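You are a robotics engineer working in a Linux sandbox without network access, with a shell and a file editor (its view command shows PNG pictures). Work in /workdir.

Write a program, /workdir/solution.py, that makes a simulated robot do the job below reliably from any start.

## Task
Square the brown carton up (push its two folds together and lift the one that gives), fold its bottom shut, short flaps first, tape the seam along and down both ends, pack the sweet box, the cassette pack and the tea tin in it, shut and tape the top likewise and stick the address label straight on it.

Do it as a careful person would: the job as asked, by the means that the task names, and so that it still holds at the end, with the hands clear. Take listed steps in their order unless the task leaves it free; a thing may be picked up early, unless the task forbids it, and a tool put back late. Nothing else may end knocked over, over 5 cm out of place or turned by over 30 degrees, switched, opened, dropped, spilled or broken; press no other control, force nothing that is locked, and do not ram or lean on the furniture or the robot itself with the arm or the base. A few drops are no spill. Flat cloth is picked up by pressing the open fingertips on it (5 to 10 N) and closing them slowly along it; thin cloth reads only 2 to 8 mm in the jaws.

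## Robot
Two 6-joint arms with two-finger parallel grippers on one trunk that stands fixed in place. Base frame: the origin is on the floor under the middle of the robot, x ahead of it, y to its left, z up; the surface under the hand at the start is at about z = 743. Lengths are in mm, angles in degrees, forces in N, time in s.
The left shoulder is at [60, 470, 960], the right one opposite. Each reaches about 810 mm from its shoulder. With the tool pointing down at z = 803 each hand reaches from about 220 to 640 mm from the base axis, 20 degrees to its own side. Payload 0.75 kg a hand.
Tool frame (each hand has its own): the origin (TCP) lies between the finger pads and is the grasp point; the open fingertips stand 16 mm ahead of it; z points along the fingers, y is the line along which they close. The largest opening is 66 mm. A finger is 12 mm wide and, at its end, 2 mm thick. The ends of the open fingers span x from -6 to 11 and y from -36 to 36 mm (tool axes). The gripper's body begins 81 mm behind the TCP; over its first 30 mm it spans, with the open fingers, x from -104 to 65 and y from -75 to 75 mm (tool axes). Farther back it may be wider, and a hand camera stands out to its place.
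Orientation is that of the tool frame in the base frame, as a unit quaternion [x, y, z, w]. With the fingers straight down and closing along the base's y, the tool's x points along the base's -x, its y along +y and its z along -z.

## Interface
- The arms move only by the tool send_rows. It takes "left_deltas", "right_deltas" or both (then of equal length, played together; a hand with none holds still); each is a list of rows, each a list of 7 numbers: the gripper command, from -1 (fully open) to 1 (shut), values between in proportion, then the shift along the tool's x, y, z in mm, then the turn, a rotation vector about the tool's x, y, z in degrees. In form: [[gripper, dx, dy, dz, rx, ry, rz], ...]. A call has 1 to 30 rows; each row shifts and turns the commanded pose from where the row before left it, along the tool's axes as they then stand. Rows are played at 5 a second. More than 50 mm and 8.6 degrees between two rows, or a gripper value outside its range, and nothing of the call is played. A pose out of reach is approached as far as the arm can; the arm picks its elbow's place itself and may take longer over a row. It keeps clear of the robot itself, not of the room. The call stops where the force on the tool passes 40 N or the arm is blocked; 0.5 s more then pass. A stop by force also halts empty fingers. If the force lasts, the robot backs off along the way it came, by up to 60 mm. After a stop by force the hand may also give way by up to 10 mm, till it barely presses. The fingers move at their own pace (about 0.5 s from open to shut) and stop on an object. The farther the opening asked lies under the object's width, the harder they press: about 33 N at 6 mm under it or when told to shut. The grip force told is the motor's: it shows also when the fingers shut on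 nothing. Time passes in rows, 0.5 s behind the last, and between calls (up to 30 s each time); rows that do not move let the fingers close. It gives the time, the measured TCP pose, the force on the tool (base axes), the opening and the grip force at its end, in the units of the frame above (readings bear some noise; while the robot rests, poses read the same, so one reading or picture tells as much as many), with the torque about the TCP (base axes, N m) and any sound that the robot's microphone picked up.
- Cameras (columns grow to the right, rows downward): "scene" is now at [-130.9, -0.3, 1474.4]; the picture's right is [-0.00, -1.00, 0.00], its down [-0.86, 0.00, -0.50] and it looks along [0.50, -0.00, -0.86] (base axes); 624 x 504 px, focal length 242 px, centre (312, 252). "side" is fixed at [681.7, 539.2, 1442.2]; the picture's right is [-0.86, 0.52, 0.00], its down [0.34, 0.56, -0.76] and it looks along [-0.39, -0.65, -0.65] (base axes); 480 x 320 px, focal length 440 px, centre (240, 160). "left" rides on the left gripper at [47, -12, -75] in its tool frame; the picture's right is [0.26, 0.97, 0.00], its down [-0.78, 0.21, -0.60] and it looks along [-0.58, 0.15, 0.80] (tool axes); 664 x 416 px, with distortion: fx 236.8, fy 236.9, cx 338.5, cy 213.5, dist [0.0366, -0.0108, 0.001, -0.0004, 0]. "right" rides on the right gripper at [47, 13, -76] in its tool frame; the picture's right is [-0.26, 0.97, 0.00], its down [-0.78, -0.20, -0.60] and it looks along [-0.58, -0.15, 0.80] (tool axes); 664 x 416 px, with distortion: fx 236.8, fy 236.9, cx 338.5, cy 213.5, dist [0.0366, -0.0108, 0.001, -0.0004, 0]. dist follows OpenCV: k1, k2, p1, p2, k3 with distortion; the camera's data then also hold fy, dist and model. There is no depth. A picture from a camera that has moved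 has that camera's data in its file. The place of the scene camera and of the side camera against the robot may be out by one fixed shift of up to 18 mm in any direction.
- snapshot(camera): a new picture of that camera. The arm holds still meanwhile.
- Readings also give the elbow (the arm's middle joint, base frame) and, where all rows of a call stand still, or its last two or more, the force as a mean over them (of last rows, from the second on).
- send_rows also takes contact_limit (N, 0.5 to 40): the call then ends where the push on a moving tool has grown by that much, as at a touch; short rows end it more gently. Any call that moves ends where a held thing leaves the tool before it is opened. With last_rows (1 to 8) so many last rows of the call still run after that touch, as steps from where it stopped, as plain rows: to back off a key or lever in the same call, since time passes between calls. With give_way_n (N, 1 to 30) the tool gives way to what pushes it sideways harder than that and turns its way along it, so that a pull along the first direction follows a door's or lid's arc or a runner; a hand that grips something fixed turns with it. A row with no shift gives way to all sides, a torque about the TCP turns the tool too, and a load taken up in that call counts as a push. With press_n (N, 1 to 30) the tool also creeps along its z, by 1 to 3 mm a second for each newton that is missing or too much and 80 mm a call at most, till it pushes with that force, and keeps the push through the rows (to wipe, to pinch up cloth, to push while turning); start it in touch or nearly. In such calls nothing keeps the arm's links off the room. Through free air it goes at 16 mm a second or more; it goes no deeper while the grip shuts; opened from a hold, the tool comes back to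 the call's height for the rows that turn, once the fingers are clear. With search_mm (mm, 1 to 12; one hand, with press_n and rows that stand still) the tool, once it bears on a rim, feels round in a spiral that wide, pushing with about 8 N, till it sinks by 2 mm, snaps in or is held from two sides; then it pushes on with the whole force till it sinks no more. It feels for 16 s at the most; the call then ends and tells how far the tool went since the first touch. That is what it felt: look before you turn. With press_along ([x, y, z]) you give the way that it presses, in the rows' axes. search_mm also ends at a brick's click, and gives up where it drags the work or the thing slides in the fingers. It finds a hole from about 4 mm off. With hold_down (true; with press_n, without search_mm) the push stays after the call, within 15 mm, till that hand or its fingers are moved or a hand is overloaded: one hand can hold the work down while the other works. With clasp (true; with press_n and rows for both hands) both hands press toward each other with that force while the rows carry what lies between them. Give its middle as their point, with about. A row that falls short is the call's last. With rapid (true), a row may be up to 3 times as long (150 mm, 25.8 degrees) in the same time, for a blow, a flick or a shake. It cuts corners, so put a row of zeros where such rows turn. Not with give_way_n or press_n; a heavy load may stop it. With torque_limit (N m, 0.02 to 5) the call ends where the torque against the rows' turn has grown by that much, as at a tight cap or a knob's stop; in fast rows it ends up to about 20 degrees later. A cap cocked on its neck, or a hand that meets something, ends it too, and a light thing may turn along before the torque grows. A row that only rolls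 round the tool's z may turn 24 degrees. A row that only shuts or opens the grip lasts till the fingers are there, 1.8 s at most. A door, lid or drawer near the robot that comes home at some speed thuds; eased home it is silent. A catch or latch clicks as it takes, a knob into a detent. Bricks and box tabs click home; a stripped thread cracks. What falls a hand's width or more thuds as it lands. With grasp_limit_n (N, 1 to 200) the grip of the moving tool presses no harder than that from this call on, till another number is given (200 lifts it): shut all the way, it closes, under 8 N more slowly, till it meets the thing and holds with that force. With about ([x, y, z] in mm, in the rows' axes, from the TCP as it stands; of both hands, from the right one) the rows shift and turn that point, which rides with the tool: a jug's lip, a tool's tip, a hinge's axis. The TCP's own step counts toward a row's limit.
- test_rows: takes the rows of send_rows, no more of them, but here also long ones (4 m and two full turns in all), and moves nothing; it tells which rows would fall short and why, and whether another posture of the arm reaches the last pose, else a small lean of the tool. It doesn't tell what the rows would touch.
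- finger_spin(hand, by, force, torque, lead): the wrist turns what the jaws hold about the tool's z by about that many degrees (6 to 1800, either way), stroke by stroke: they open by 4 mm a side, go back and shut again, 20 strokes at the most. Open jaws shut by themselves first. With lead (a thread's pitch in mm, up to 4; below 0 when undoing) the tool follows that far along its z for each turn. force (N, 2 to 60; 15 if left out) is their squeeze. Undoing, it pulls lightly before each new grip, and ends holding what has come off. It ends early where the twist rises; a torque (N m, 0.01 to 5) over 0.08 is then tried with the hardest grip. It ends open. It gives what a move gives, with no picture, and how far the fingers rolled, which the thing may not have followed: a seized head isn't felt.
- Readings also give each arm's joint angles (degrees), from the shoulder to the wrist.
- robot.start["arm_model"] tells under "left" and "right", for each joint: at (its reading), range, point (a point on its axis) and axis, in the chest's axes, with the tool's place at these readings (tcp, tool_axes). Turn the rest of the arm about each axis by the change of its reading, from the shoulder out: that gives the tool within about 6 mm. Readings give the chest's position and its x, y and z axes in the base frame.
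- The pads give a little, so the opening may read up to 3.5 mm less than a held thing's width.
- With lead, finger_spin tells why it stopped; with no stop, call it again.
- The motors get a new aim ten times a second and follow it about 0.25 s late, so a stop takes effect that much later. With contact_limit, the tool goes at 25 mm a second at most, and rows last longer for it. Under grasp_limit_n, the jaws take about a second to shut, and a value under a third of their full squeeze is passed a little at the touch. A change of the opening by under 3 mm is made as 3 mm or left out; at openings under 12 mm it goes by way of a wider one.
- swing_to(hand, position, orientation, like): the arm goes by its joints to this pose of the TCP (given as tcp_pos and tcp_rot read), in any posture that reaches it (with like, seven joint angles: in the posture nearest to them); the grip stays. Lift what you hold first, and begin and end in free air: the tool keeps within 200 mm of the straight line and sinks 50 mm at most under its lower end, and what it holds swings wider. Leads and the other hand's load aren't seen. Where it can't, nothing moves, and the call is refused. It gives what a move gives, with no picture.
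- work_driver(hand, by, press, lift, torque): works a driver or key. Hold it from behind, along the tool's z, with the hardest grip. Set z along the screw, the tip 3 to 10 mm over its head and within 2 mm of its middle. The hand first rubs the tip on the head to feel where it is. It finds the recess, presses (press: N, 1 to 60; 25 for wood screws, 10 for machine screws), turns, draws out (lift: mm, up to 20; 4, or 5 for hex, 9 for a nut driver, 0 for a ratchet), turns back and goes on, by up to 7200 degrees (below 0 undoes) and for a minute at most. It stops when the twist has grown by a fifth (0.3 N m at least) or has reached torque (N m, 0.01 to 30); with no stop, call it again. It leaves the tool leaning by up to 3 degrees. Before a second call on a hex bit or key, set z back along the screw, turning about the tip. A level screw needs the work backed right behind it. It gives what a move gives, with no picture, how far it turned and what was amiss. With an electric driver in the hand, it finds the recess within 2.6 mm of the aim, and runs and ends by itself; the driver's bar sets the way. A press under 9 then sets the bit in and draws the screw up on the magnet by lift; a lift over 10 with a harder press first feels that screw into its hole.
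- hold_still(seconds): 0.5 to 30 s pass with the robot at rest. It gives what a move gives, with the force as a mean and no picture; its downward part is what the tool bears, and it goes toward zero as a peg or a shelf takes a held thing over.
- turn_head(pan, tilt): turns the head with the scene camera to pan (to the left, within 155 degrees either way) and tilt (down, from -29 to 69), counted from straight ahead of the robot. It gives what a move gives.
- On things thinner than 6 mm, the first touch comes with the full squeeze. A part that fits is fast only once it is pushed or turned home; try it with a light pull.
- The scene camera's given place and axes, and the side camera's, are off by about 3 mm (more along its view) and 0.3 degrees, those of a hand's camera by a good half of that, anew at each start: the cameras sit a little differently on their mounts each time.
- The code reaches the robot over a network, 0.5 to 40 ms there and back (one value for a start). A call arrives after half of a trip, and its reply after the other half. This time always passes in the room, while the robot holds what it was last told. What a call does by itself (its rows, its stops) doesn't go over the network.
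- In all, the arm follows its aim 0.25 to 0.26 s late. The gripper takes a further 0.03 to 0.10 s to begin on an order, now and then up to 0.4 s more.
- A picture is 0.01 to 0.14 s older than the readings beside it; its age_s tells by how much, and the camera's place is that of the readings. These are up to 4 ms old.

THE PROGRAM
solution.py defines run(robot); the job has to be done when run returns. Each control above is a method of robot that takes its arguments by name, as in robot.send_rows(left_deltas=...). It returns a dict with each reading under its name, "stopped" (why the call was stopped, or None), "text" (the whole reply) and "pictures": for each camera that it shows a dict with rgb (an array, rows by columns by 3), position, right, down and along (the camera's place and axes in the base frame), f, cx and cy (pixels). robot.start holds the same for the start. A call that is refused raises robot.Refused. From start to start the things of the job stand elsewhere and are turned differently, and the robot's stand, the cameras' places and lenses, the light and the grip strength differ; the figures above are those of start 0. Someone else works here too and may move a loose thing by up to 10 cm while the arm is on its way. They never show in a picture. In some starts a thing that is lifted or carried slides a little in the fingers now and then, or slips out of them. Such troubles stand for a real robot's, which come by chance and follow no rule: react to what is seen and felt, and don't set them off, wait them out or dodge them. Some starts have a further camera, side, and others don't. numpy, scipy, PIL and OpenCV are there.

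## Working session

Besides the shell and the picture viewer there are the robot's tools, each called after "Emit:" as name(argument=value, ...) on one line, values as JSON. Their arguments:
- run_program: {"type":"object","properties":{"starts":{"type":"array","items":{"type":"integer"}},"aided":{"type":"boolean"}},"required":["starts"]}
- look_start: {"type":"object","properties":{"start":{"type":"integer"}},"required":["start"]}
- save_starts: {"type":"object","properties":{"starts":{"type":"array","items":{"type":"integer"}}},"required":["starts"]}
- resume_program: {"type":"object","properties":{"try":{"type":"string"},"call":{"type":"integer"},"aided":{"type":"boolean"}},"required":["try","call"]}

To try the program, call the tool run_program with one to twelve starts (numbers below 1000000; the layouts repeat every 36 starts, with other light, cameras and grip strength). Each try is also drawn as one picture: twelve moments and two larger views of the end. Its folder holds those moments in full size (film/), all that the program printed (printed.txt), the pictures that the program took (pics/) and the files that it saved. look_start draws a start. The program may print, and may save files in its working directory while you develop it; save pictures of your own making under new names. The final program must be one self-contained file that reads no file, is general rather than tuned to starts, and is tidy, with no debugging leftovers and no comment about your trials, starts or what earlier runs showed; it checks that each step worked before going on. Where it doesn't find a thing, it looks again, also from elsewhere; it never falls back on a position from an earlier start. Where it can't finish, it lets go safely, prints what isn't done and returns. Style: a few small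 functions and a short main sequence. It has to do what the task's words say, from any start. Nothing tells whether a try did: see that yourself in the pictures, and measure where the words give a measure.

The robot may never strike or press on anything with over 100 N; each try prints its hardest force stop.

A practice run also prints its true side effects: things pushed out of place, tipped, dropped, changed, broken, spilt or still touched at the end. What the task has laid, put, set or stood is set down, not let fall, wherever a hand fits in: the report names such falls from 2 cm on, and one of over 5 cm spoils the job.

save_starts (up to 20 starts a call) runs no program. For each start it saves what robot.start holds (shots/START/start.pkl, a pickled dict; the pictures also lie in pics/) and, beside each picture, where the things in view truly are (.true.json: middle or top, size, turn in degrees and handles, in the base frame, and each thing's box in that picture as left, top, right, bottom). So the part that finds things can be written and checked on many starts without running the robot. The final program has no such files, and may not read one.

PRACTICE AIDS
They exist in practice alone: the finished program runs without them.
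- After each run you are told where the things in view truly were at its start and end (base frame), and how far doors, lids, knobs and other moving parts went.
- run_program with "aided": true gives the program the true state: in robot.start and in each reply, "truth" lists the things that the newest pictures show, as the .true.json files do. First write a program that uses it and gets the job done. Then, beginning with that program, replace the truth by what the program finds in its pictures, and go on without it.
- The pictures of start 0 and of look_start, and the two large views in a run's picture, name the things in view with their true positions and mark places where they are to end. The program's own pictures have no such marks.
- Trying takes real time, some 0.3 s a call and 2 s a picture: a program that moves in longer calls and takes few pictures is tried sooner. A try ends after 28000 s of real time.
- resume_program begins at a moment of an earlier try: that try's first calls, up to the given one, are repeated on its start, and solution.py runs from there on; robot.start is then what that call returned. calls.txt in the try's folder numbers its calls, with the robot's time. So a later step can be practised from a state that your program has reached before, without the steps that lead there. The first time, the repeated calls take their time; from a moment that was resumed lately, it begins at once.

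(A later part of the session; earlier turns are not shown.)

```bash
cd /workdir && cat src/p8_steps.py
```

```text
# ---------------------------------------------------------------- the steps of the job

SHELF = [(70, -85), (70, 75), (-50, 0)]      # the goods wait on the robot's plate, where both arms reach


def moved(paths, shift):
    return {hand: {leg: [aim._replace(T=shift @ aim.T) for aim in aims] for leg, aims in path.items()} for hand, path in paths.items()}


def both(paths, hands=SIDE):
    """The same kind of path for either hand."""
    return {hand: lambda T, hand=hand: paths(T, hand) for hand in hands}


class Job:
    def __init__(self, robot):
        self.cell = Cell(robot)
        self.arms, self.state = self.cell.arms, self.cell.state

    def reach(self, hand, paths, but, above=0):
        """Choose a path and take the hand to its start, or so high above it."""
        rating, postures, path = self.arms.choose(hand, paths, self.cell.obstacles("table", *but), self.arms[hand].load)
        if rating < -6:
            raise Failed(f"the {hand} hand does not get at the {but[0]}")
        self.arms.travel(hand, shifted(hand, postures[0], UP * above), next(iter(path.values()))[0].width)
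        return path

    def approach(self, name, above=0, **ways):
        """Take the hands to a thing and look at it from there. Each way gives a hand's paths for a pose of the thing."""
        for _ in range(3):
            before = self.cell.frame(name)
            paths = {hand: self.reach(hand, way(before), [name], above) for hand, way in ways.items()}
            self.cell.locate(name, *ways)
            if steps(before, self.cell.frame(name), 12, 5) == 1:
                return moved(paths, self.cell.frame(name) @ inv(before))
        raise Failed(f"the {name} is not where it was seen")

    def expect(self, name, place, length=15, angle=6):
        """Check that a thing has come to lie where it was taken."""
        self.state[name] = np.array((*place, 0)[:4], float)
        self.cell.locate(name, *SIDE)
        return steps(self.cell.spot(place), self.cell.spot(self.state[name]), length, angle) == 1

    def rise(self, hand, height=80, step=20):
        self.arms.swing(hand, [shifted(hand, self.arms[hand].q, UP * height * share) for share in (0.4, 1)], step)

    def sink(self, hand, T):
        posture = self.arms[hand].posture(T)
        self.arms.swing(hand, [shifted(hand, posture, UP * height) for height in (65, 30, 0)], 12)

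    def park(self, *hands):
        for hand in hands:
            self.arms.travel(hand, PARK)

    def feel(self, hand):
        """Check that a hand still holds its load, and look how."""
        arm = self.arms[hand]
        name, grip = arm.load[:2]
        if arm.opening < arm.width + 2:
            arm.load = NO_LOAD
            raise Failed(f"the {name} is not in the hand")
        arm.load = load_of(name, self.cell.locate_held(hand, name, grip))
        return arm.load.grip

    def pick(self, hand, name, grip):
        width = GOODS[name][1] if name in GOODS else 0
        path = self.approach(name, 70, **{hand: lambda T: pick_paths(name, T, grip)})[hand]
        self.sink(hand, path["at"][0].T)
        self.arms.grip(hand, max(width - 7, 0))
        self.arms[hand].load = load_of(name, grip)
        self.rise(hand, 100, 15)
        return self.feel(hand)

    def put(self, hand, place):
        """Set down what a hand holds."""
        arm = self.arms[hand]
        name, grip = arm.load[:2]

        def resting(grip):
            return self.cell.spot(place) @ (pose(grip[:3, 3], GUN_GRIP[:3, :3]) if name == "tape gun" else grip)

        self.reach(hand, [{"at": [Aim(resting(grip))]}], [name], 65)
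        self.sink(hand, raised(resting(self.feel(hand)), -1))
        self.arms.grip(hand, jaws_for(name))
        arm.load, self.state[name] = NO_LOAD, np.array((*place, 0)[:4], float)
        self.rise(hand)
        self.cell.locate(name, hand)

    def shelving(self, name, spot):
        """The best way to take one of the goods to a spot on the plate: its rating, the hand, the grip and the place."""
        cell, arms = self.cell, self.arms

        def rated(lean, hand, azimuth):
            grip, parts = goods_grip(name, azimuth, lean), cell.obstacles("table", name)
            places = [(*spot, turned, PLATE_TOP - self.state["table"][3]) for turned in (0, 180, 30, -30, 150, 210)]
            putting, place = best_of((arms.rate(hand, {"at": [Aim(cell.spot(place) @ grip, width=66)]}, parts)[0], place) for place in places)
            return min(putting, arms.choose(hand, pick_paths(name, cell.frame(name), grip), parts)[0]), name, hand, grip, place

        return best_of(itertools.starmap(rated, itertools.product((0, 20, -20, 35, -35), SIDE, (0, 180))), 6)

    def shelve(self, spot):
        """Move whichever of the goods is easiest to get at from the table to the plate."""
        waiting = [name for name in GOODS if self.state[name][3] < 20]
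        if not any(norm(self.state[name][:2] - spot) < 40 for name in GOODS):
            _, name, hand, grip, place = max((self.shelving(name, spot) for name in waiting), key=first)
            self.park(*set(SIDE) - {hand})
            self.pick(hand, name, grip)
            self.put(hand, place)

    def shove_gun(self, place):
        self.cell.locate("tape gun", "right")
        if steps(self.cell.frame("tape gun"), self.cell.spot(place), 18, 9) > 1:
            paths = self.approach("tape gun", right=lambda G: shove_paths(G, self.cell.spot(place)))
            self.arms.follow(paths, touch=10)
            self.arms.grip("right", 0)
            self.arms.follow(paths, carry=12)
            self.arms.grip("right", 56)
            self.arms.follow(paths, leave=15)
            if not self.expect("tape gun", place, 18, 9):
                raise Failed("the tape gun is not in place")

    def drag(self, place):
        """Draw the flat carton to where it can be squared, and turn it there."""
        goal = self.cell.spot(place)
        for _ in range(4):
            if steps(self.floor(), goal, 12, 4) == 1:
                return
            halfway = unturned(self.floor(), goal)
            hands, end = (["right"], halfway) if steps(self.floor(), halfway, 30, 1) > 1 else (SIDE, goal)
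            paths = self.approach("carton", **both(lambda _, hand: drag_paths(self.floor(), end, hand, end is halfway), hands))
            self.arms.follow(paths, near=12, touch=6, carry=10, leave=15)
            self.expect("carton", (*end[:2, 3], heading(end[:3, 0])))

    def floor(self):
        return self.cell.spot(self.state["carton"])

    def square(self):
        arms, state = self.arms, self.state

        def span():
            return norm(np.subtract(*[apply(arms[hand].tool, paths[hand]["pop"][0].point) for hand in SIDE]))

        for squeeze in (20, 25, 30):
            paths = self.approach("carton", **both(lambda _, hand: square_paths(self.floor(), hand, squeeze)))
            arms.follow(paths, near=10, touch=6)
            flat = span()
            arms.follow(paths, pop=8, start=10)
            print("span", f(flat), f(span()))
            if span() < flat - 9:
                break
            arms.move(10, **{hand: [*path["start"][::-1], path["touch"][1], *path["near"][::-1]] for hand, path in paths.items()})
        else:
            raise Failed("neither fold gives")
        arms.follow(paths, lift=12, press=4, leave=20, over=10)
        arms.wait(8)
        arms.follow(paths, back=10)
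        state["square"][0] = 89
        state["carton"][:2] += 25 * self.floor()[:2, 0]
        self.cell.locate("carton", *SIDE)

    def roll(self, angle, place):
        """Stand the carton up by a quarter turn, or turn it over."""
        paths = self.approach("carton", **both(lambda B, hand: roll_paths(B, self.cell.spot(place), angle, hand)))
        self.arms.follow(paths, touch=12, carry=22, leave=12)
        self.cell.lying, self.cell.lower, self.state["flaps"] = False, 90 * (angle == -180), np.zeros(4)
        self.expect("carton", place)

    def slide(self, place):
        for _ in range(3):
            goal = self.cell.spot(place)
            paths = self.approach("carton", **both(lambda B, hand: slide_paths([B, goal @ inv(self.floor()) @ B], hand)))
            self.arms.follow(paths, touch=12, carry=20, leave=12)
            if self.expect("carton", place):
                return
        raise Failed("the carton does not follow the hands")

    def flare(self):
        paths = self.approach("carton", **both(flare_paths))
        self.arms.follow(paths, fold=12)
        self.arms.wait(2)
        self.arms.follow(paths, leave=15)
        self.state["flaps"][::2] = -60
        self.cell.locate("carton", *SIDE)

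    def tuck(self):
        paths = self.approach("carton", **both(tuck_paths))
        self.arms.follow(paths, short=10, pinch=10)
        self.arms.wait(2)
        self.arms.follow(paths, leave=15)
        self.state["flaps"][1::2] = 90

    def hold(self, **ways):
        """The left hand shuts the last flap and stays on the seam."""
        self.arms.follow(self.approach("carton", **ways), fold=10, hold=12)
        self.state["flaps"][:] = 88
        self.rise("right")

    def shut_bottom(self):
        self.hold(left=lambda B: hold_paths(B, 1, 0), right=brace_paths)

    def shut_top(self):
        near, far = self.state["flaps"][::2]
        self.arms.follow(self.approach("carton", **both(lambda B, hand: shut_paths(B, hand, -far))), short=10, pinch=10, hand_over=10)
        self.state["flaps"][1:] = 88
        self.hold(left=lambda B: hold_paths(B, -1, near))

    def tape(self):
        """Run the gun up one end, along the seam and down the other end."""
        arms, rest = self.arms, self.state["tape gun"].copy()
        grip = self.pick("right", "tape gun", GUN_GRIP)
        self.approach("carton", right=lambda B: [tape_path(B, grip)])
        B = self.cell.frame("carton")
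        paths = {"right": tape_path(B, self.feel("right")), "left": steady_path(B)}
        arms.follow(paths, near=10, up=5, aside=12, along=7, down=4, cut=8)
        self.put("right", rest)
        self.rise("left")

    def pack(self, name):
        arms = self.arms
        self.park("left")
        B, parts = self.cell.frame("carton"), self.cell.obstacles("table", "carton")
        grip = self.pick("right", name, best_of((arms.rate("right", pack_path(B, name, grip), parts)[0], grip) for grip in packing_grips(name))[1])
        self.approach("carton", right=lambda B: [pack_path(B, name, grip)])
        paths = {"right": pack_path(self.cell.frame("carton"), name, self.feel("right"))}
        arms.follow(paths, lower=12)
        arms.grip("right", GOODS[name][1] + 8)
        arms["right"].load = NO_LOAD
        del self.state[name]
        arms.follow(paths, leave=20)

    def label(self):
        """One hand peels the label and lays it on a long flap; the other one presses it on."""
        arms, cell = self.arms, self.cell
        B = cell.frame("carton")
        parts = [*cell.obstacles("table", "carton"), block(B, (-END, -FLANK, -LID), (END, FLANK, LID - 16))]

        def rated(R, hands):
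            peeling = arms.rate(hands[0], peel_path(cell.frame("feeder"), R), cell.obstacles("table", "feeder"))[0]
            places = [pose((0, 36 * side, LID), rot(UP * turned)) for side in (-1, 1) for turned in (-90, 90)]
            laying, L = max(((min(arms.rate(hands[0], lay_path(B @ L, R), parts)[0],
                                  arms.choose(hands[1], smooth_paths(B @ L), parts[:-1])[0]), L) for L in places), key=first)
            return min(peeling, laying), R, hands, L

        _, R, (hand, other), L = best_of(itertools.starmap(rated, itertools.product(label_grips(), itertools.permutations(SIDE))), 4)
        paths = self.approach("feeder", **{hand: lambda F: [peel_path(F, R)]})
        arms.follow(paths, near=6, touch=6)
        arms.grip(hand, 0)
        arms.follow(paths, lift=6)
        paths = self.approach("carton", **{hand: lambda B: [lay_path(B @ L, R)]})
        arms.follow(paths, lay=7)
        paths[other] = self.reach(other, smooth_paths(cell.frame("carton") @ L), ["carton"])
        arms.follow(paths, press=8, leave=6, rub=8)

    def let_go(self):
        """Get the hands clear and put back what they hold, as far as that goes."""
        def put_back(hand):
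            if self.arms[hand].load.name:
                self.put(hand, self.state[self.arms[hand].load.name])

        for action, hand in itertools.product((self.arms.ease, self.rise, put_back, self.park), SIDE):
            with contextlib.suppress(Failed):
                action(hand)
```

```bash
cd /workdir && cat src/p6_ways.py src/p2_shapes.py
```

```text
# ---------------------------------------------------------------- the hands' paths
# A path is a dict of legs, each a list of aims. These functions give the paths that a hand may take for one step.
# B is the carton's pose, with x along its seam and z up; F is the place on the table under it.

TIP, PAD = np.array([9.0, 0, 16]), np.array([2.0, 0, 16])       # the fingers' end: its edge under the camera, its middle


def raised(T, height):
    return pose(UP * height) @ T


def pointing(azimuth, lean):
    """The fingers point down, but by so much toward the azimuth, with the hand's camera beneath."""
    return rot(UP * azimuth) @ rot(Y * (180 - lean))


def touch(B, place, R, force=ZERO, width=None, point=TIP):
    return Aim(B @ pose(place - R @ point, R), B[:3, :3] @ force, point, width)


def drag_paths(start, goal, hand, alone=False):
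    """Draw the flat carton over the table under the fingertips. One hand alone leads it; it takes both to turn it."""
    way = apply(inv(start), goal[:3, 3])
    spot = X * 50 + way / norm(way / (80, 45, 1) + 1e-6) if alone else X * (-90 if hand == "left" else 95)
    for lean, azimuth in itertools.product((10, 14), (0, 30, -30) if hand == "left" else (180, 140, 90, 270)):
        def aim(F, height, push=0):
            return touch(F, spot + UP * height, pointing(azimuth, lean), -UP * push, 0, PAD)

        yield {"near": [aim(start, 55), aim(start, 22)], "touch": [aim(start, 9), aim(start, 7, 7)],
               "carry": [aim(goal, 7, 7)], "leave": [aim(goal, 12), aim(goal, 55)]}


def unturned(start, goal):
    """Where the flat carton is drawn to before it is turned."""
    return pose(apply(goal, X * 30) - apply(start, X * 30)) @ start


def square_paths(F, hand, squeeze):
    """Push the folds together and lift the right one in an arc; then draw it far past square, as the card springs back."""
    for sway, way in itertools.product((0, 12), (1, -1)):
        def aim(u, height, tilt, force=ZERO):
            R = rot(X * sway) @ axes((SIDE[hand] * sin(tilt), 0, -cos(tilt)), -way * Y)
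            width, point = (0, (2, -2 * way, 16)) if hand == "left" else (66, (2, -33 * way, 12))
            return touch(F, (u, 0, height), R, force, width, np.array(point, float))

        def arc(angle):
            fold = np.array([LENGTH + WIDTH * cos(angle), 0, WIDTH * sin(angle)])
            force = np.interp(angle, (8, 25, 50), (squeeze + 4, 13, 6)) * unit(fold)
            if hand == "left":
                return aim(-107, 1, np.interp(angle, (10, 95), (23, 49)), force * X - 2 * UP)
            return aim(fold[0] - 108, fold[2], 18.5 - angle / 10, -force)

        def over(angle, push, above=0):
            return aim(112 + WIDTH * cos(angle), 16 + WIDTH * sin(angle) + above, -5, -(UP + X / 4) * push)

        if hand == "left":
            path = {"near": [aim(-123, 60, 23), aim(-123, 14, 23)], "touch": [aim(-123, 1, 23), aim(-110, 1, 23, -2 * UP), *[aim(-105, 1, 23, X * squeeze - 2 * UP)] * 3],
                    "pop": [aim(-105, 1, tilt, X * squeeze - 2 * UP) for tilt in (23, 23, 20, 18, 20, 23, 26, 29, 26, 23)]}
            rest = {"leave": [aim(-112, 3, 46), aim(-150, 45, 46), aim(-215, 105, 46)]}
        else:
            path = {"near": [aim(278, 60, 17), aim(274, 17, 17)], "touch": [aim(270, 8, 17), aim(260, 7.5, 17), *[aim(261, 7.5, 17, -X * squeeze)] * 3],
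                    "pop": [aim(261, 21, 17, -X * squeeze)] * 10}
            rest = {"press": [aim(125, 163, -2, -8 * UP - 2 * X)], "over": [*[over(a, 8) for a in (90, 100, 110, 120)], over(120, 5, -31)],
                    "back": [over(120, 0, -20), over(118, 0, 60)]}
        yield {**path, "start": [arc(15), arc(25), arc(36)], "lift": [arc(50), arc(65), arc(85)], **rest}


def clasp(poses, side, spot, width, squeeze, attitude):
    """Press on an end wall of the carton through a list of its poses; attitude(B) is the hand's, in the carton's axes."""
    def aim(B, gap, force=0):
        return touch(B, (-side * (END + gap), *spot), attitude(B), side * X * force, width, PAD)

    start, end = poses[0], poses[-1]
    return {"touch": [aim(start, 22), aim(start, 8), aim(start, 0), aim(start, 0, squeeze)],
            "carry": [aim(B, 0, squeeze) for B in [*dense(poses, 25, 7), end]], "leave": [aim(end, 0), aim(end, 6), aim(end, 22)]}


def roll_paths(B, F, angle, hand):
    """Lift the carton, roll it about its seam and set it down at F. The open fingertips only grip when nearly square on it."""
    flip = angle == -180
    lifted, end = raised(B, F[2, 3] + 185 - B[2, 3]), raised(F, 185) @ turn(X * 180 * flip)
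    poses = [B, lifted, lifted @ turn(X * angle / 2), end, raised(end, (LID if flip else STAND) - 185)]
    for roll in (0, -15, 15, -30, 30):
        R = rot(X * (angle + roll)) @ axes(SIDE[hand] * X, -UP)
        yield clasp(poses, SIDE[hand], (0, -22), 66, 11, lambda B: R @ rot(Y * -10 * (B[2, :3] @ R[:, 0])))


def slide_paths(poses, hand):
    """Slide the standing carton between the backs of the shut fingers."""
    side = SIDE[hand]
    for sway, way in itertools.product((0, -20, 20, -40, 45), (1, -1)):
        R = rot(X * sway) @ axes((side * sin(32), 0, -cos(32)), -way * Y)
        yield clasp(poses, side, (-52, 20), 0, 4, lambda B: R)


def flap_point(u, side, angle, radius, off):
    """A point by a long flap that is folded inward by the angle, so far off its middle plane to the outside."""
    return u, side * (HINGE[1] - radius * sin(angle) + off * cos(angle)), 53 + radius * cos(angle) + off * sin(angle)


def flare_paths(B, hand):
    """Fold a long flap outward."""
    side = SIDE[hand]
    legs = {"fold": [(0, 115, -22), (0, 55, -22), *[(-angle, 52, -4) for angle in range(0, 121, 20)]], "leave": [(-60, 52, -25), (-10, 115, -25)]}
    for lean, azimuth in itertools.product((30, 42), (0, -25, 25)):
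        R = pointing(90 - 90 * side + azimuth, lean)
        yield {leg: [touch(B, flap_point(-8 * side, side, *point), R, width=0) for point in arc] for leg, arc in legs.items()}


SHORT_ARC = [(-35, 60), (-5, 55), (20, 42), (35, 22), (38, -2)]     # inward and upward from a short flap's hinge


def tuck_paths(B, hand):
    """Fold a short flap of the empty carton right in and pinch it to its wall, so that it stays down."""
    side = SIDE[hand]
    legs = {"short": [(*point, 66) for point in (*SHORT_ARC, (33, -15), (26, -27))], "pinch": [(22, -27, 50), (18, -27, 35), (14, -27, 16)],
            "leave": [(18, -27, 35), (26, -27, 66), (33, -15, 66), (38, 0, 66), (10, 105, 66)]}
    for tilt in (10, 20, 0, 25):
        R = rot(-Y * side * tilt) @ pointing(90, 25)
        yield {leg: [touch(B, (side * (inward - HINGE[0]), 45, 49 + up), R, width=width, point=16 * UP - Y * side * width / 2)
                     for inward, up, width in points] for leg, points in legs.items()}


def brace_paths(B):
    """The right hand folds the near long flap while the left one folds the far one: the empty carton would slide off from one alone."""
    arc = [(-80, -10, 30), (-80, 0, 3), (-80, 14, 3), (-80, 29, 3), (-75, 43, 3), (-55, 57, 3), (-15, 72, 3), (25, 86, 3), (50, 88, 3)]
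    for azimuth, lean in itertools.product((115, 90, 135, 65), (65, 55)):
        yield {"fold": [touch(B, flap_point(u, -1, angle, 50, off), pointing(azimuth, np.interp(angle, (0, 70), (lean, 45))), width=0)
                        for u, angle, off in arc]}


def shut_paths(B, hand, flare):
    """Both hands fold the short flaps. The left one straddles the far long flap and pinches it over them for the right one to hold."""
    for lean, azimuth in itertools.product((45, 55, 35), (0, 15, -15)) if hand == "left" else ():
        def aim(inward, up, tilt, width=66, back=0):
            R = rot(X * tilt) @ pointing(azimuth, lean)
            place = np.array([inward - HINGE[0], 33 + flare / 4, 49 + up]) - R[:, 2] * back
            return touch(B, place, R, width=width, point=TIP - Y * (width / 2 + 1))

        pinch = [aim(*SHORT_ARC[-1], 50, width) for width in (66, 55, 44, 33, 22, 22, 22, 22)]
        yield {"short": [aim(*point, -0.8 * flare) for point in SHORT_ARC], "pinch": pinch,
               "hand_over": [aim(38, 3, 50, 36), aim(38, 3, 50, 36, 80), aim(38, 3, 50, 36, 80), aim(38, 3, 50, 36, 80)]}
    for lean, azimuth in itertools.product((35, 45, 28), (160, 135, 180)) if hand == "right" else ():
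        def aim(*place, push=0):
            return touch(B, place, pointing(azimuth, lean), -UP * push, 0)

        short = [aim(HINGE[0] - inward, -15, 49 + up) for inward, up in SHORT_ARC]
        yield {"short": short, "pinch": [*short[-1:] * 5, aim(75, -15, 115), aim(50, 38, 115), aim(50, 38, 75)],
               "hand_over": [aim(50, 38, 75), aim(50, 38, 75), aim(50, 38, LID), aim(50, 38, LID, push=10)]}


def hold_paths(B, side, angle):
    """The left hand folds a long flap from this angle on and rests with a finger on either one. Later it moves beside the seam."""
    for azimuth, lean in itertools.product((0, -20, 20, -40), (48, 58, 38)):
        R, lead = pointing(azimuth, lean), TIP - side * Y * 34
        arc = [(angle - 10, 45, 30), *[(a, 50, 6) for a in np.linspace(angle, 86, 7)]]
        yield {"fold": [*[touch(B, flap_point(-80, side, *point), R, width=66, point=lead) for point in arc], touch(B, (-70, 0, LID + 9), R)],
               **steady_path(B)}


def steady_path(B):
    hold = [touch(B, (-60, 0, LID + up), pointing(-50, 48), -UP * push, 66) for up, push in ((9, 0), (0, 0), (0, 14))]
    aside = [touch(B, (-45, 58, LID + up), pointing(-55, 52), -UP * push, 0) for up, push in ((8, 0), (0, 0), (0, 18))]
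    return {"hold": hold, "aside": hold[:1] + aside}


def shove_paths(G, goal):
    """Slide the tape gun over the table by its handle."""
    for lean, azimuth in itertools.product((0, 15, -15, 30, -30), (0, 180)):
        aims = [touch(T, (-52, -17.5, 12), pointing(azimuth, lean), point=PAD) for T in (raised(G, 65), G, goal, raised(goal, 65))]
        yield {"touch": [aim._replace(width=56) for aim in aims[:2]], "carry": aims[2:3], "leave": aims[3:]}


GUN_GRIP = pose((-56, -17.5, 24), axes((cos(50), 0, -sin(50)), UP))
GUN_HELD = pose((-60, -19, 24), axes((cos(39), 0, -sin(39)), UP))       # once lifted, its handle comes to lean on the gripper
CANT = 15       # the roller leans on its free end, which keeps the gun's side plate off the carton


def rolling(B, grip, u, down, face, slant, twist=0, push=0, v=0):
    """The roller bears on the carton so far along and below its top; face is -90 on the first end, 0 on top, 90 on the last.

    The gun slants by so much from the upright, and the hand is turned on by twist, as the gun yields in its grip."""
    normal, travel = np.array([-sin(face), 0, cos(face)]), np.array([-cos(face), 0, -sin(face)])
    R = rot(-travel * CANT) @ axes(-Y, (sin(slant), 0, -cos(slant))) @ rot(X * twist / 2)
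    T = B @ pose((u, v, LID - down) + 17.5 * normal, R) @ pose(-ROLLER) @ turn(-UP * twist, grip[:3, 3]) @ grip
    return Aim(T, B[:3, :3] @ (0.35 * travel - normal) * push, apply(inv(grip), ROLLER))


TAPING = {"near": [(END + 25, 20, -90, 12), (END + 22, 62, -90, 12)],
          "up": [(END + 2, 62, -90, 12), (END, 48, -90, 12, 8, 4), (END, 0, -90, 20, 8, 4), (END, 0, -45, 22, 6, 3),
                 (END - 10, 0, 0, 22, 4, 3), (80, 0, 0, 14, 2, 5, 3), (55, 0, 0, 3, 0, 8, 4), (30, 0, 0, 3, 0, 8, 4)],
          "along": [(-95, 0, 0, 3, 0, 8, 4), (-END - 4, 0, 0, 10, 0, 5, 4), (-END - 10, -5, 45, 30, -2, 0, 6), (-END - 12, 16, 90, 66, -3, 0, 8)],
          "down": [(-END, 14, 90, 66, -7, 6, 8), (-END + 5, 46, 90, 66, -7, 6, 12)],
          "cut": [(-END, 52, 90, 42, -6, 3, 12), (-END - 25, 52, 90, 46, -3, 0, 8), (-END - 30, -40, 90, 30)]}


def tape_path(B, grip):
    return {leg: [rolling(B, grip, *point) for point in points] for leg, points in TAPING.items()}


# Where each of the goods is to stand in the carton (x, y, turn) and how far the hand leans that puts it there.
PACKING = {"sweet box": (-25, 21, 8, 0), "cassette pack": (-30, -30, 8, 0), "tea tin": (72, -22, 0, 28)}


def goods_grip(name, azimuth, lean, depth=13):
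    return pose(UP * (GOODS[name][2] - depth), pointing(azimuth, lean)) @ pose(X * -2)


def jaws_for(name):
    return min(GOODS[name][1] + 22, 66) if name in GOODS else 56


def pick_paths(name, T, grip):
    alike = range(0, 360, {"tea tin": 30, "tape gun": 360}.get(name, 180))
    return ({"at": [Aim(T @ turn(UP * angle) @ grip, width=jaws_for(name))]} for angle in alike)


def packing_grips(name):
    """A low thing is held by the very fingertips, to keep the gripper's body over the carton's rim."""
    lean, depth = PACKING[name][3], min(GOODS[name][2] - 32, 13)
    return [goods_grip(name, 0, lean, depth), goods_grip(name, 180, -1.3 * lean, depth)]


def pack_path(B, name, grip):
    """Into the middle of the carton's mouth, sideways and down onto its floor."""
    x, y, turned, _ = PACKING[name]
    places = [(0.6 * x, -25, 105), (0.7 * x, 0.6 * y, 45), (x, y, 25), (x, y, -35), (x, y, -47)]
    aims = [Aim(B @ pose(place, rot(UP * turned)) @ grip) for place in places]
    return {"lower": aims, "leave": aims[::-1]}


def label_aim(L, R, y, height, width):
    """The jaws lie over and under the near end of the label, whose middle is at L."""
    return touch(L, (0, y, height), R, width=width, point=PAD - 9 * UP)


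def label_grips():
    for azimuth, way in itertools.product((0, 25, -25, 50, -50, 75, -75), (1, -1)):
        yield rot(X * -29) @ rot(UP * azimuth) @ axes(Y, way * X)


def peel_path(feeder, R):
    L = feeder @ pose((0, -38.5, 75))
    return {"near": [label_aim(L, R, -80, 8, 26), label_aim(L, R, -68, 8, 26)], "touch": [label_aim(L, R, -35, 8, 26)],
            "lift": [label_aim(L, R, -35, 34, 0), label_aim(L, R, -43, 80, 0)]}


def lay_path(L, R):
    return {"lay": [label_aim(L, R, *place, 0) for place in ((-22, 80), (-22, 46), (-30, 29), (-34, 16), (-35, 10))],
            "leave": [label_aim(L, R, *place, 14) for place in ((-35, 15), (-35, 15), (-35, 15), (-68, 15), (-100, 45))]}


def smooth_paths(L):
    """Press the label's far end down, and rub all of it on once the other hand has let go."""
    legs = {"press": [(0, 32, 50, 0), (0, 32, 8, 0), (0, 32, 0, 0), (0, 32, 0, 6), (0, 32, 0, 6), (0, 2, 0, 6)],
            "rub": [(x, y, 0, 6) for x, y in ((0, -36), (18, -36), (18, 36), (-18, 36), (-18, -36))] + [(-18, -36, 0, 0), (-18, -36, 50, 0)]}
    for lean, azimuth in itertools.product((25, 35, 45), (-90, -115, -65, -140, -40, -165, -15)):
        yield {leg: [touch(L, place, pointing(azimuth, lean), -UP * push, 0) for *place, push in points] for leg, points in legs.items()}
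# ---------------------------------------------------------------- shapes

# A block's pose, its half sizes, the lines that show on it, and its colour where that helps to find it.
Part = namedtuple("Part", "T half edges colour")
EDGE_ENDS = [(i, j) for i in range(8) for j in range(i) if bin(i ^ j).count("1") == 1]
NO_EDGES = np.zeros((0, 2, 3))
PURPLE, BLUE, GREEN, RED = (95, 48, 80), (45, 78, 130), (65, 105, 58), (175, 58, 48)
BROWN, BLACK, WHITE = (165, 120, 78), (52, 50, 48), (205, 188, 168)


def block(T, low, high, colour=None):
    low, high = np.array(low, float), np.array(high, float)
    half = np.abs(high - low) / 2
    return Part(T @ pose((low + high) / 2), half, (CORNERS * half)[EDGE_ENDS], colour)


def drum(T, centre, radius, low, high, colour=None, rims=(1,)):
    angles, half = np.linspace(0, 360, 17 if radius > 20 else 11), (high - low) / 2
    ring = np.column_stack([cos(angles), sin(angles), 0 * angles]) * radius / cos(0.42 * angles[1])
    edges = np.concatenate([np.stack([ring[:-1], ring[1:]], 1) + UP * rim * half for rim in rims])
    return Part(T @ pose([*centre, low + half]), np.array([0.8 * radius, 0.8 * radius, half]), edges, colour)


def balls(radius, *points):
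    return np.array([[*point, radius] for point in points], float)


GRIPPER = [((-38, -75, -111), (38, 75, -72)), ((-104, -28, -125), (-38, 28, -75)), ((38, -28, -105), (65, 28, -68))]
LINK_BALLS = [balls(55, (200, 0, 20), (300, 0, 20)), balls(42, *np.outer(range(60, 301, 60), X)),
              balls(38, X * 40, X * 70),
              np.vstack([balls(21, *itertools.product((-19, 19), (-56, -19, 19, 56), [-91])),
                         balls(28, (-80, 0, -100), (-55, 0, -100)), balls(18, (48, 0, -86)),
                         *[balls(0, *itertools.product(*zip(*box))) for box in GRIPPER]])]
BODY_BALLS = sum(map(len, LINK_BALLS))
PLATE_TOP = 833
PLATE = block(pose(), (-310, -605, 770), (176, 605, PLATE_TOP))
TRUNK = [PLATE, block(pose(), (-250, -45, 830), (-160, 45, 1400)), block(pose(), (-250, -70, 1380), (-80, 70, 1550)),
         *[block(pose(place), (-70, -70, -130), (70, 70, 20)) for place in SHOULDER.values()]]


def finger_points(width, side):
    """The corners of a finger in the tool frame."""
    sections = [(16, -6, 7, 2.5), (-38, -12, 22, 25), (-66, -14, 22, 26)]
    return np.array([[x, side * (width / 2 + y), z] for z, a, b, t in sections for x in (a, b) for y in (0, t)])


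def arm_balls(hand, q, width, held):
    """The middles and radii of balls that fill an arm and what it holds, for a list of postures."""
    fingers = [balls(r, (2, side * (width / 2 + y), z)) for side in (1, -1)
               for y, z, r in ((1, 12, 4), (6, -10, 9), (12, -35, 15), (13, -58, 17))]
    sets = [*LINK_BALLS[:3], np.vstack([LINK_BALLS[3], *fingers, held])]
    return np.concatenate([apply(T, s[:, :3]) for T, s in zip(links(hand, q), sets)], 1), np.vstack(sets)[:, 3]


def arm_parts(hand, q):
    upper, fore, wrist, tool = links(hand, q)
    return [block(upper, (-30, -45, -40), (335, 45, 85)), block(fore, (-30, -42, -42), (325, 42, 42)),
            block(wrist, (0, -35, -35), (90, 35, 35)), *[block(tool, *box) for box in GRIPPER]]


def distance(points, parts):
    """How far each point is from the nearest of the parts; below 0 inside of one."""
    nearest = np.full(points.shape[:-1], 999.0)
    for part in parts:
        out = np.abs(apply(inv(part.T), points)) - part.half
        nearest = np.minimum(nearest, norm(np.maximum(out, 0)) + np.minimum(out.max(-1), 0))
    return nearest


CARD = 3.5                          # the carton's board
LENGTH, WIDTH, FLAP = 220, 150, 75.5
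END, FLANK, LID = LENGTH / 2 + CARD, WIDTH / 2 + CARD, 54.7     # from its middle to its outer faces
STAND = 53.5 + FLAP                 # and to the ends of its unfolded flaps


def carton_walls(T, square):
    """Each wall's frame (x along it, y into the carton, z to the upper flaps), half length and half height."""
    corner = T @ pose((-LENGTH / 2 - WIDTH / 2 * cos(square), -WIDTH / 2 * sin(square), 0))
    for length, height, bend in [(LENGTH, 53, square), (WIDTH, 49, 180 - square)] * 2:
        yield corner @ pose((length / 2, -CARD / 2, 0)), length / 2, height
        corner = corner @ pose(X * length, rot(UP * bend))


def carton_parts(T, square, upper, lower):
    parts = []
    for i, (wall, length, height) in enumerate(carton_walls(T, square)):
        parts.append(block(wall, (-length, -CARD / 2, -height), (length, CARD / 2, height), BROWN))
        for way, angle in ((1, upper[i]), (-1, lower[i])):
            hinge, half = wall @ pose(UP * way * height, rot(-X * way * angle)), length - (1, 4)[i % 2]
            parts.append(block(hinge, (-half, -CARD / 2, 0), (half, CARD / 2, way * FLAP), BROWN))
    return parts


GOODS = {"sweet box": (150, 44, 36), "cassette pack": (110, 36, 70), "tea tin": (54, 54, 70)}
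ROLLER = np.array([141.0, -51, 29])      # on the tape gun
GUN_BALLS = np.vstack([balls(32, (60, 10, 29), (8, 10, 29), (34, 36, 29), (34, -16, 29)), balls(18, (-140, -17, 29)),
                       balls(29, (128, -40, 29), (90, -30, 29))])
HINGE = np.array([LENGTH + CARD, WIDTH + CARD]) / 2      # how far the short and the long flaps' hinges are from the middle


SHAPES = {
    "sweet box": lambda T: [block(T, (-75, -22, 0), (75, 22, 36), PURPLE)],
    "cassette pack": lambda T: [block(T, (-55, -18, 0), (55, 18, 70), BLUE)],
    "tea tin": lambda T: [drum(T, (0, 0), 27, 0, 70, GREEN, (1, -1))],
    "tape gun": lambda T: [block(T, (-153, -28, 14), (-24, -7.5, 43), RED), drum(T, (35, 8.5), 38.5, 52, 52.5, RED),
                           drum(T, (35, 8.5), 54, 3, 52.5), drum(T, ROLLER[:2], 12, 3, 53)],
    "feeder": lambda T: [block(T, (-59.3, -49.5, 0), (59.3, 58, 73.3), BLACK), block(T, (-30, -83.3, 75.2), (30, 6.7, 75.3), WHITE)],
    "leaflet": lambda T: [block(T @ pose(Y * -92, rot(X * 61.3)), (-211, 0, -0.5), (211, 302, 0), WHITE)],
}
```

```bash
cd /workdir && cat src/p1_math.py src/p4_arms.py src/p9_main.py
```

```text
"""Make up a flat carton, pack it, tape it and label it with a two-armed robot (mm, degrees, N)."""
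import contextlib
import itertools
import re
from collections import namedtuple

import cv2
import numpy as np
from scipy.spatial.transform import Rotation

# ---------------------------------------------------------------- geometry

X, Y, UP = np.eye(3)
ZERO = np.zeros(3)
CORNERS = np.array(list(itertools.product((-1.0, 1.0), repeat=3)))


class Failed(Exception):
    """A step did not work."""


def first(entry):
    return entry[0]


def best_of(entries, enough=10, patience=2):
    """The entry with the best rating. The longer the search lasts, the lower a rating is enough to end it."""
    best = None
    for i, entry in enumerate(entries):
        best = max(best or entry, entry, key=first)
        if best[0] > max(enough - i / patience, enough / 2):
            break
    return best


def norm(v):
    return np.linalg.norm(v, axis=-1)


def unit(v):
    return np.asarray(v, float) / norm(v)


def sin(angle):
    return np.sin(np.radians(angle))


def cos(angle):
    return np.cos(np.radians(angle))


def acos(value):
    return np.degrees(np.arccos(np.clip(value, -1, 1)))


def heading(v):
    return np.degrees(np.arctan2(v[1], v[0]))


def wrap(angle, period=360):
    return (angle + period / 2) % period - period / 2


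def rot(vector):
    """The rotation matrix of a rotation vector, or those of a list of them."""
    vector = np.radians(np.asarray(vector, float))
    return cv2.Rodrigues(vector)[0] if vector.ndim == 1 else Rotation.from_rotvec(vector).as_matrix()


def rotvec(R):
    return np.degrees(Rotation.from_matrix(R[:3, :3]).as_rotvec())


def pose(p=ZERO, R=np.eye(3)):
    T = np.zeros(max(np.shape(p)[:-1], R.shape[:-2]) + (4, 4))
    T[..., :3, :3], T[..., :3, 3], T[..., 3, 3] = R, p, 1
    return T


def turn(vector, about=ZERO):
    """The turn by a rotation vector about a point."""
    R = rot(vector)
    return pose(about - R @ about, R)


def inv(T):
    return np.linalg.inv(T)


def apply(T, points):
    points = np.asarray(points, float)
    return points @ T[..., :3, :3].swapaxes(-1, -2) + (T[..., :3, 3] if points.ndim == 1 else T[..., None, :3, 3])


def axes(z, x):
    """The orientation with this z axis whose x axis is nearest to the given one."""
    z = unit(z)
    y = unit(np.cross(z, x))
    return np.column_stack([np.cross(y, z), y, z])


def between(A, B, shares):
    return pose(A[:3, 3] + np.outer(shares, (B - A)[:3, 3]), A[:3, :3] @ rot(np.outer(shares, rotvec(inv(A) @ B))))


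def steps(A, B, length, angle):
    """How many steps of this length and angle lead from one pose to the other."""
    turned = acos((np.sum(A[:3, :3] * B[:3, :3]) - 1) / 2)
    return int(max(norm((A - B)[:3, 3]) / length, turned / angle)) + 1


def shares(count):
    return np.arange(1, count + 1) / count


# ---------------------------------------------------------------- the arms' build

SIDE = {"left": 1, "right": -1}
SHOULDER = {hand: np.array([60, 470.0 * side, 960]) for hand, side in SIDE.items()}
UPPER_ARM, FOREARM, HAND, ELBOW_BEND = 305.94, 300.0, 199.8, 11.31
TOOL_AXES = axes(X, -UP)
LOWEST, HIGHEST = np.array([[-100, -95, 28, -166, -99, -166], [120, 65, 168, 166, 120, 166]])


def links(hand, q):
    """The poses of the upper arm, the forearm, the wrist and the tool, for a posture or a list of them."""
    q = (np.asarray(q) * [-SIDE[hand], 1, 1, -SIDE[hand], 1, -SIDE[hand]]).T[..., None]
    waist = rot(UP * q[0])
    upper = pose(SHOULDER[hand], waist @ rot(Y * (q[1] + ELBOW_BEND - 90)))
    fore = pose(apply(upper, X * UPPER_ARM), waist @ rot(Y * (q[1] + q[2] - 90)) @ rot(X * q[3]))
    wrist = fore @ pose(X * FOREARM, rot(Y * q[4]))
    return upper, fore, wrist, wrist @ pose(X * HAND, rot(X * q[5]) @ TOOL_AXES)


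def forward(hand, q):
    return links(hand, q)[3]


def inverse(hand, poses, bend=1):
    """The postures along a list of poses, with the wrist bent down (1) or up (-1)."""
    wrist = poses[:, :3, 3] - HAND * poses[:, :3, 2] - SHOULDER[hand]
    d, waist = np.minimum(norm(wrist), UPPER_ARM + FOREARM), heading(wrist.T)
    lift = acos(wrist[:, 2] / norm(wrist)) - acos((UPPER_ARM**2 + d * d - FOREARM**2) / (2 * UPPER_ARM * d))
    elbow = 180 - acos((UPPER_ARM**2 + FOREARM**2 - d * d) / (2 * UPPER_ARM * FOREARM))
    fore = rot(np.outer(waist, UP)) @ rot(np.outer(lift + elbow - 90, Y))
    M = np.moveaxis(fore.swapaxes(1, 2) @ poses[:, :3, :3] @ TOOL_AXES.T, 0, 2)
    roll, spin = (np.unwrap(heading(bend * np.array(v)), period=360) for v in ((-M[2, 0], M[1, 0]), (M[0, 2], M[0, 1])))
    short = (norm(wrist) - d) / 2
    q = [waist, lift - ELBOW_BEND, elbow + ELBOW_BEND - short, roll, bend * acos(M[0, 0]), spin]
    return np.column_stack(q) * [-SIDE[hand], 1, 1, -SIDE[hand], 1, -SIDE[hand]]


def shifted(hand, start, shift):
    """The posture that shifts the tool. It turns a little where the joints would have to go far to keep it from turning."""
    q, goal = np.array(start, float), pose(shift) @ forward(hand, start)
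    for _ in range(6):
        T = forward(hand, q + np.eye(7, 6, -1))
        now, *nudged = np.hstack([T[:, :3, 3] - goal[:3, 3], 80 * (T - goal)[:, :3, :3].reshape(7, 9)])
        J = np.array(nudged) - now
        q = np.clip(q - np.linalg.solve(J @ J.T + 0.2 * np.eye(6), J @ now + 0.2 * (q - start)), LOWEST, HIGHEST)
    return q


def joint_torques(hand, q, force, point):
    """The torques (N m) with which a point of the tool pushes with this force."""
    upper, fore, wrist, tool = links(hand, q)
    mirror = -SIDE[hand]
    ways = [mirror * UP, upper[:3, 1], upper[:3, 1], mirror * fore[:3, 0], wrist[:3, 1], mirror * wrist[:3, 0]]
    levers = apply(tool, point) - np.array([upper, upper, fore, wrist, wrist, wrist])[:, :3, 3]
    return np.cross(ways, levers) @ force / 1000


# ---------------------------------------------------------------- moving the arms

LAG = np.array([0.1, 0.95, 0.42, 0.2, 0.22, 0.2])    # how far each joint trails its command by friction
GIVE = np.array([0.39, 0.36, 0.2, 0.9, 0.25, 2.5])   # how far each gives way per N m
MARGIN = 25                                          # kept round the arms on free ways

# A pose of the tool, the force with which one of its points is to push, and the jaws' opening.
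Aim = namedtuple("Aim", "T force point width", defaults=(ZERO, ZERO, None))
# What a hand holds, the tool's pose on it, its weight and, in the tool frame, balls that fill it, its middle and its top.
Load = namedtuple("Load", "name grip weight balls middle top")
NO_LOAD = Load(None, None, 0, np.zeros((0, 4)), ZERO, ZERO)


def load_of(name, grip):
    weight, body = (5, GUN_BALLS) if name == "tape gun" else (1, balls(3, *(CORNERS + UP) * GOODS[name] / 2 + UP * 12 * (CORNERS < 0)))
    return Load(name, grip, weight, np.column_stack([apply(inv(grip), body[:, :3]), body[:, 3]]), apply(inv(grip), (20, 0, 29)), grip[2, :3])


class Arm:
    """An arm: where it is meant to be, and what its soft joints have to be told for that."""

    def __init__(self, hand, state, reading):
        self.hand, self.state, self.bias, self.load = hand, state, np.zeros(6), NO_LOAD
        self.width = reading[hand + "_width"]
        self.read(reading)
        self.meant, self.sent, self.sent_pose, self.way, self.force = self.joints, self.joints, self.told, np.zeros(6), ZERO

    def read(self, reading):
        self.joints = np.delete(np.array(reading[self.hand + "_joint angles"], float), 2)
        self.opening = reading[self.hand + "_width"]
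        self.told = pose(reading[self.hand + "_tcp_pos"], Rotation.from_quat(reading[self.hand + "_tcp_rot"]).as_matrix())

    @property
    def q(self):
        return self.meant + self.state[self.hand]

    @property
    def aim(self):
        return forward(self.hand, self.q)

    @property
    def tool(self):
        """Where the tool truly is."""
        return forward(self.hand, self.joints + self.state[self.hand])

    def posture(self, T):
        """The posture for a pose that is nearest to the present one."""
        options = [self.q + wrap(inverse(self.hand, T[None], bend)[0] - self.q) for bend in (1, -1)]
        return min(options, key=lambda q: norm(q - self.q) - 20 * min(leeway(q), 0))

    def balls(self, postures, width=None):
        return arm_balls(self.hand, postures, self.opening if width is None else width, self.load.balls)

    def command(self, q, force=ZERO, point=ZERO):
        """The joint command that takes the arm on to this posture, pushing with this force."""
        self.way = np.clip(self.way + (q - self.q) * 10, -1, 1)
        self.meant, self.force = q - self.state[self.hand], force
        torque = joint_torques(self.hand, q, force, point)
        torque += joint_torques(self.hand, q, UP * self.load.weight, self.load.middle)
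        return np.clip(self.meant + LAG * self.way + self.bias + GIVE * torque, LOWEST - 4, HIGHEST + 4)

    def line(self, aim, count):
        """Commands and openings for a straight way in so many steps."""
        postures = inverse(self.hand, between(self.aim, aim.T, shares(count)), np.sign(self.q[4]))
        if leeway(postures) < -8 or np.abs(postures[0] - self.q).max() > 170:
            raise Failed(f"the {self.hand} arm does not reach")
        forces = self.force + np.outer(shares(count), aim.force - self.force)
        widths = np.linspace(self.width, self.width if aim.width is None else aim.width, count + 1)[1:]
        self.width = widths[-1]
        return [(self.command(q, force, aim.point), width) for q, force, width in zip(postures, forces, widths)]

    def row(self, sent, width):
        step = inv(self.sent_pose) @ forward(self.hand, sent)
        self.sent, self.sent_pose = sent, forward(self.hand, sent)
        return [float(v) for v in (np.clip(1 - width / 33, -1, 1), *step[:3, 3], *rotvec(step))]


def rows_needed(hand, a, b):
    return max(steps(forward(hand, a), forward(hand, b), 40, 6.5), int(np.abs(b - a).max() / 12) + 1)


def glide(a, b, count):
    """Postures from one to another. Rows cannot roll the forearm while the wrist is nearly straight, so it waits there."""
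    postures = np.linspace(a, b, count + 1)[1:]
    free = np.cumsum(np.clip(np.abs(postures[:, 4]) - 10, 0.2, 20))
    return postures + np.outer((b - a)[3] * (free / free[-1] - shares(count)), (0, 0, 0, 1, 0, -1))


def leeway(postures):
    """How near the joints come to their ends."""
    return min((postures - LOWEST).min(), (HIGHEST - postures).min())


def dense(poses, length, angle):
    return np.concatenate([[poses[0]], *[between(A, B, shares(steps(A, B, length, angle))) for A, B in zip(poses, poses[1:])]])


class Arms:
    """Both arms, with straight moves and free ways round what obstacles() lists."""

    def __init__(self, robot, state, obstacles):
        self.robot, self.state, self.obstacles, self.heard = robot, state, obstacles, ""
        self.arm = {hand: Arm(hand, state, robot.start) for hand in SIDE}

    def __getitem__(self, hand):
        return self.arm[hand]

    def call(self, control, **arguments):
        """Gives why the call was stopped, where that does no harm."""
        try:
            reading = getattr(self.robot, control)(**arguments)
        except self.robot.Refused as refusal:
            raise Failed(str(refusal)) from None
        self.heard += " ".join(line for line in reading["text"].split("\n") if "heard" in line)
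        trouble = reading["stopped"] or next((key for key in reading if "out of reach" in key), None)
        for arm in self.arm.values():
            arm.read(reading)
            if trouble and arm.hand + "_deltas" in arguments:
                arm.sent, arm.sent_pose = arm.joints, arm.told
        if trouble and not any(f"({hand} hand): the held thing left" in trouble and not self[hand].load.name for hand in SIDE):
            raise Failed(trouble)
        return trouble

    def play(self, commands):
        """Send the hands' lists of joint commands and openings as rows."""
        moments, last = [], {hand: self[hand].sent for hand in commands}
        for moment in zip(*commands.values()):
            moment = dict(zip(commands, moment))
            count = max(rows_needed(hand, last[hand], sent) for hand, (sent, _) in moment.items())
            moments += [{hand: (last[hand] + share * (sent - last[hand]), width) for hand, (sent, width) in moment.items()}
                        for share in shares(count)]
            last = {hand: sent for hand, (sent, _) in moment.items()}
        for i in range(0, len(moments), 30):
            stop = self.call("send_rows", **{hand + "_deltas": [self[hand].row(*m[hand]) for m in moments[i:i + 30]] for hand in commands})
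            if stop:
                done = i + int(re.search(r"\d+", stop)[0])
                return self.play({hand: [m[hand] for m in moments[max(done - 1, 1):]] for hand in commands})

    def move(self, step=30, **paths):
        """Move one hand or both in straight lines, by so many millimetres a row."""
        commands = {hand: [] for hand in paths}
        for moment in zip(*paths.values()):
            count = max(steps(self[hand].aim, aim.T, step, 2 + step / 6) for hand, aim in zip(paths, moment))
            for hand, aim in zip(paths, moment):
                commands[hand] += self[hand].line(aim, count)
        self.play(commands)

    def follow(self, paths, **legs):
        """Run these legs of the hands' paths, each by so many millimetres a row. The leg "near" ends in free air."""
        for leg, step in legs.items():
            moves = {hand: path[leg] for hand, path in paths.items() if leg in path}
            self.move(step, **moves)
            if leg == "near":
                self.learn(*moves)

    def grip(self, hand, width):
        self[hand].width = width
        self.play({hand: [(self[hand].sent, width)] * 2})
        return self[hand].opening

    def ease(self, hand):
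        """Stop pushing, and let go of what is pinched."""
        arm = self[hand]
        if not arm.load.name and arm.width > 10:
            arm.width = max(arm.width, 50)
        self.play({hand: [(arm.command(arm.joints + self.state[hand]), arm.width)]})

    def wait(self, seconds):
        self.call("hold_still", seconds=seconds)

    def learn(self, *hands):
        """In free air: make up from now on for what the joints fall short by."""
        for hand in hands:
            self[hand].bias += 0.8 * np.clip(self[hand].meant - self[hand].joints, -1.5, 1.5)

    def room(self, hand, postures, parts):
        """For each posture and ball of an arm, the distance to the parts and to the other arm."""
        other = self["left" if hand == "right" else "right"]
        (middles, radii), (places, sizes) = self[hand].balls(postures), other.balls([other.q])
        room = np.minimum(distance(middles, parts), (norm(middles[:, :, None] - places[0]) - sizes).min(2))
        return room - radii, middles

    def rate(self, hand, path, parts, load=NO_LOAD):
        """How well an arm can follow a path (below 0: not at all), and its postures on the way."""
        aims = [aim for leg in path.values() for aim in leg]
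        ratings, poses = [], dense([aim.T for aim in aims], 40, 15)
        for bend in (1, -1):
            postures = inverse(hand, poses, bend)
            rating = min(leeway(postures), 12)
            if rating > -6:
                swing = np.abs(np.diff(postures[:, 3], prepend=postures[0, 3])).max()
                middles, radii = arm_balls(hand, postures, max(aim.width or 0 for aim in aims), load.balls)
                height = (middles[..., 2] - radii)[:, :BODY_BALLS].min() - self.state["table"][3]
                rating = min(rating, (distance(middles, parts) - radii - 5).min() / 2, height, (90 - swing) / 5)
            ratings.append((rating - np.abs(postures[:, 3]).max() / 100, postures))
        return max(ratings, key=first)

    def choose(self, hand, paths, parts, load=NO_LOAD):
        """The best of some paths, earlier ones being liked better: its rating, the postures on it and the path."""
        return best_of((*self.rate(hand, path, parts, load), path) for path in paths)

    def route(self, hand, goal, but):
        """Postures through which an arm gets to the goal without touching anything."""
        arm, parts, random = self[hand], self.obstacles(*but), np.random.default_rng(0)
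        end_room, end_places = self.room(hand, np.array([arm.q, goal]), parts)

        def clear(a, b, margin):
            if abs(b[3] - a[3]) > 20 + 7 * max(abs(a[4]) - 12, abs(b[4]) - 12, 0):
                return False
            postures = glide(a, b, int(np.abs((b - a) * [1, 1, 1, 0.5, 0.6, 0.4]).max() / 2.5) + 1)
            room, places = self.room(hand, postures, parts)
            needed = np.where(norm(places[:, None] - end_places) < 130, end_room - 4, margin).min(1)
            tops = forward(hand, postures)[:, 2, :3] @ arm.load.top
            return (room >= np.minimum(needed, margin)).all() and tops.min() > -0.25

        if clear(arm.q, goal, MARGIN):
            return [goal]
        for margin in (MARGIN, MARGIN / 3):
            shifts = [UP * 70, UP * 150, UP * 250, *random.normal((-40, 0, 130), 90, (8, 3))]
            outs, ins = ([end, *[q for q in (shifted(hand, end, s) for s in shifts) if clear(end, q, margin)]]
                         for end in (arm.q, goal))
            ways = [[a, b] for a in outs for b in ins]
            for _ in range(150):
                a, b = random.choice(outs), random.choice(ins)
                ways.append([a, np.clip(random.normal((a + b) / 2 - [0, 20, 0, 0, 0, 0], 25), LOWEST, HIGHEST), b])
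            for way in sorted(ways, key=lambda way: norm(np.diff([arm.q, *way, goal], axis=0)).sum()):
                if all(clear(a, b, margin) for a, b in zip(way, way[1:])):
                    return [*way, goal]
        raise Failed(f"the {hand} arm finds no free way")

    def swing(self, hand, goals, step=40):
        """Move an arm by its joints."""
        arm, commands = self[hand], []
        for a, b in zip([arm.q, *goals], goals):
            commands += [(arm.command(q), arm.width) for q in glide(a, b, int(np.abs((b - a) * [10, 10, 8, 4, 6, 4]).max() / step) + 1)]
        self.play({hand: commands})

    def travel(self, hand, goal, width=None, but=()):
        """Take an arm to a posture by a free way."""
        arm = self[hand]
        if width is not None and width < arm.width:
            self.grip(hand, width)
        self.swing(hand, self.route(hand, goal, but), 25 if arm.load.weight else 40)
        self.learn(hand)
        if width is not None and width > arm.width:
            self.grip(hand, width)


# ---------------------------------------------------------------- the job


def sequence(job):
    """The steps in their order: what each is for, and how it is done."""
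    yield "finding the things", job.cell.survey
    plan = Plan(job.cell)
    for spot in SHELF:
        yield "making room", job.shelve, spot
    yield "making room", job.shove_gun, plan.gun
    yield "making room", job.drag, plan.square
    yield "squaring the carton", job.square
    yield "standing it up", job.roll, -90, plan.square
    yield "shutting its bottom", job.tuck
    yield "shutting its bottom", job.slide, plan.tape
    yield "shutting its bottom", job.shut_bottom
    yield "taping its bottom", job.tape
    yield "turning it over", job.slide, plan.square
    yield "turning it over", job.roll, -180, plan.square
    yield "packing it", job.slide, plan.tape
    yield "packing it", job.flare
    for name in GOODS:
        yield f"packing the {name}", job.pack, name
    yield "shutting its top", job.shut_top
    yield "taping its top", job.tape
    yield "putting the tape gun back", job.shove_gun, plan.home
    yield "labelling it", job.label
    yield "taking the hands away", job.park, *SIDE


def attempt(job, step, *arguments):
    """Try a step a few times, getting the hands clear after each failure. Gives what went wrong last, if it never worked."""
    for _ in range(4):
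        try:
            return step(*arguments)
        except Failed as failure:
            trouble = str(failure)
            job.let_go()
    return trouble


def run(robot):
    job = Job(robot)
    for purpose, *step in sequence(job):
        trouble = attempt(job, *step)
        if trouble:
            print(f"Not done: {purpose}, and all that follows it ({trouble}).")
            return
```

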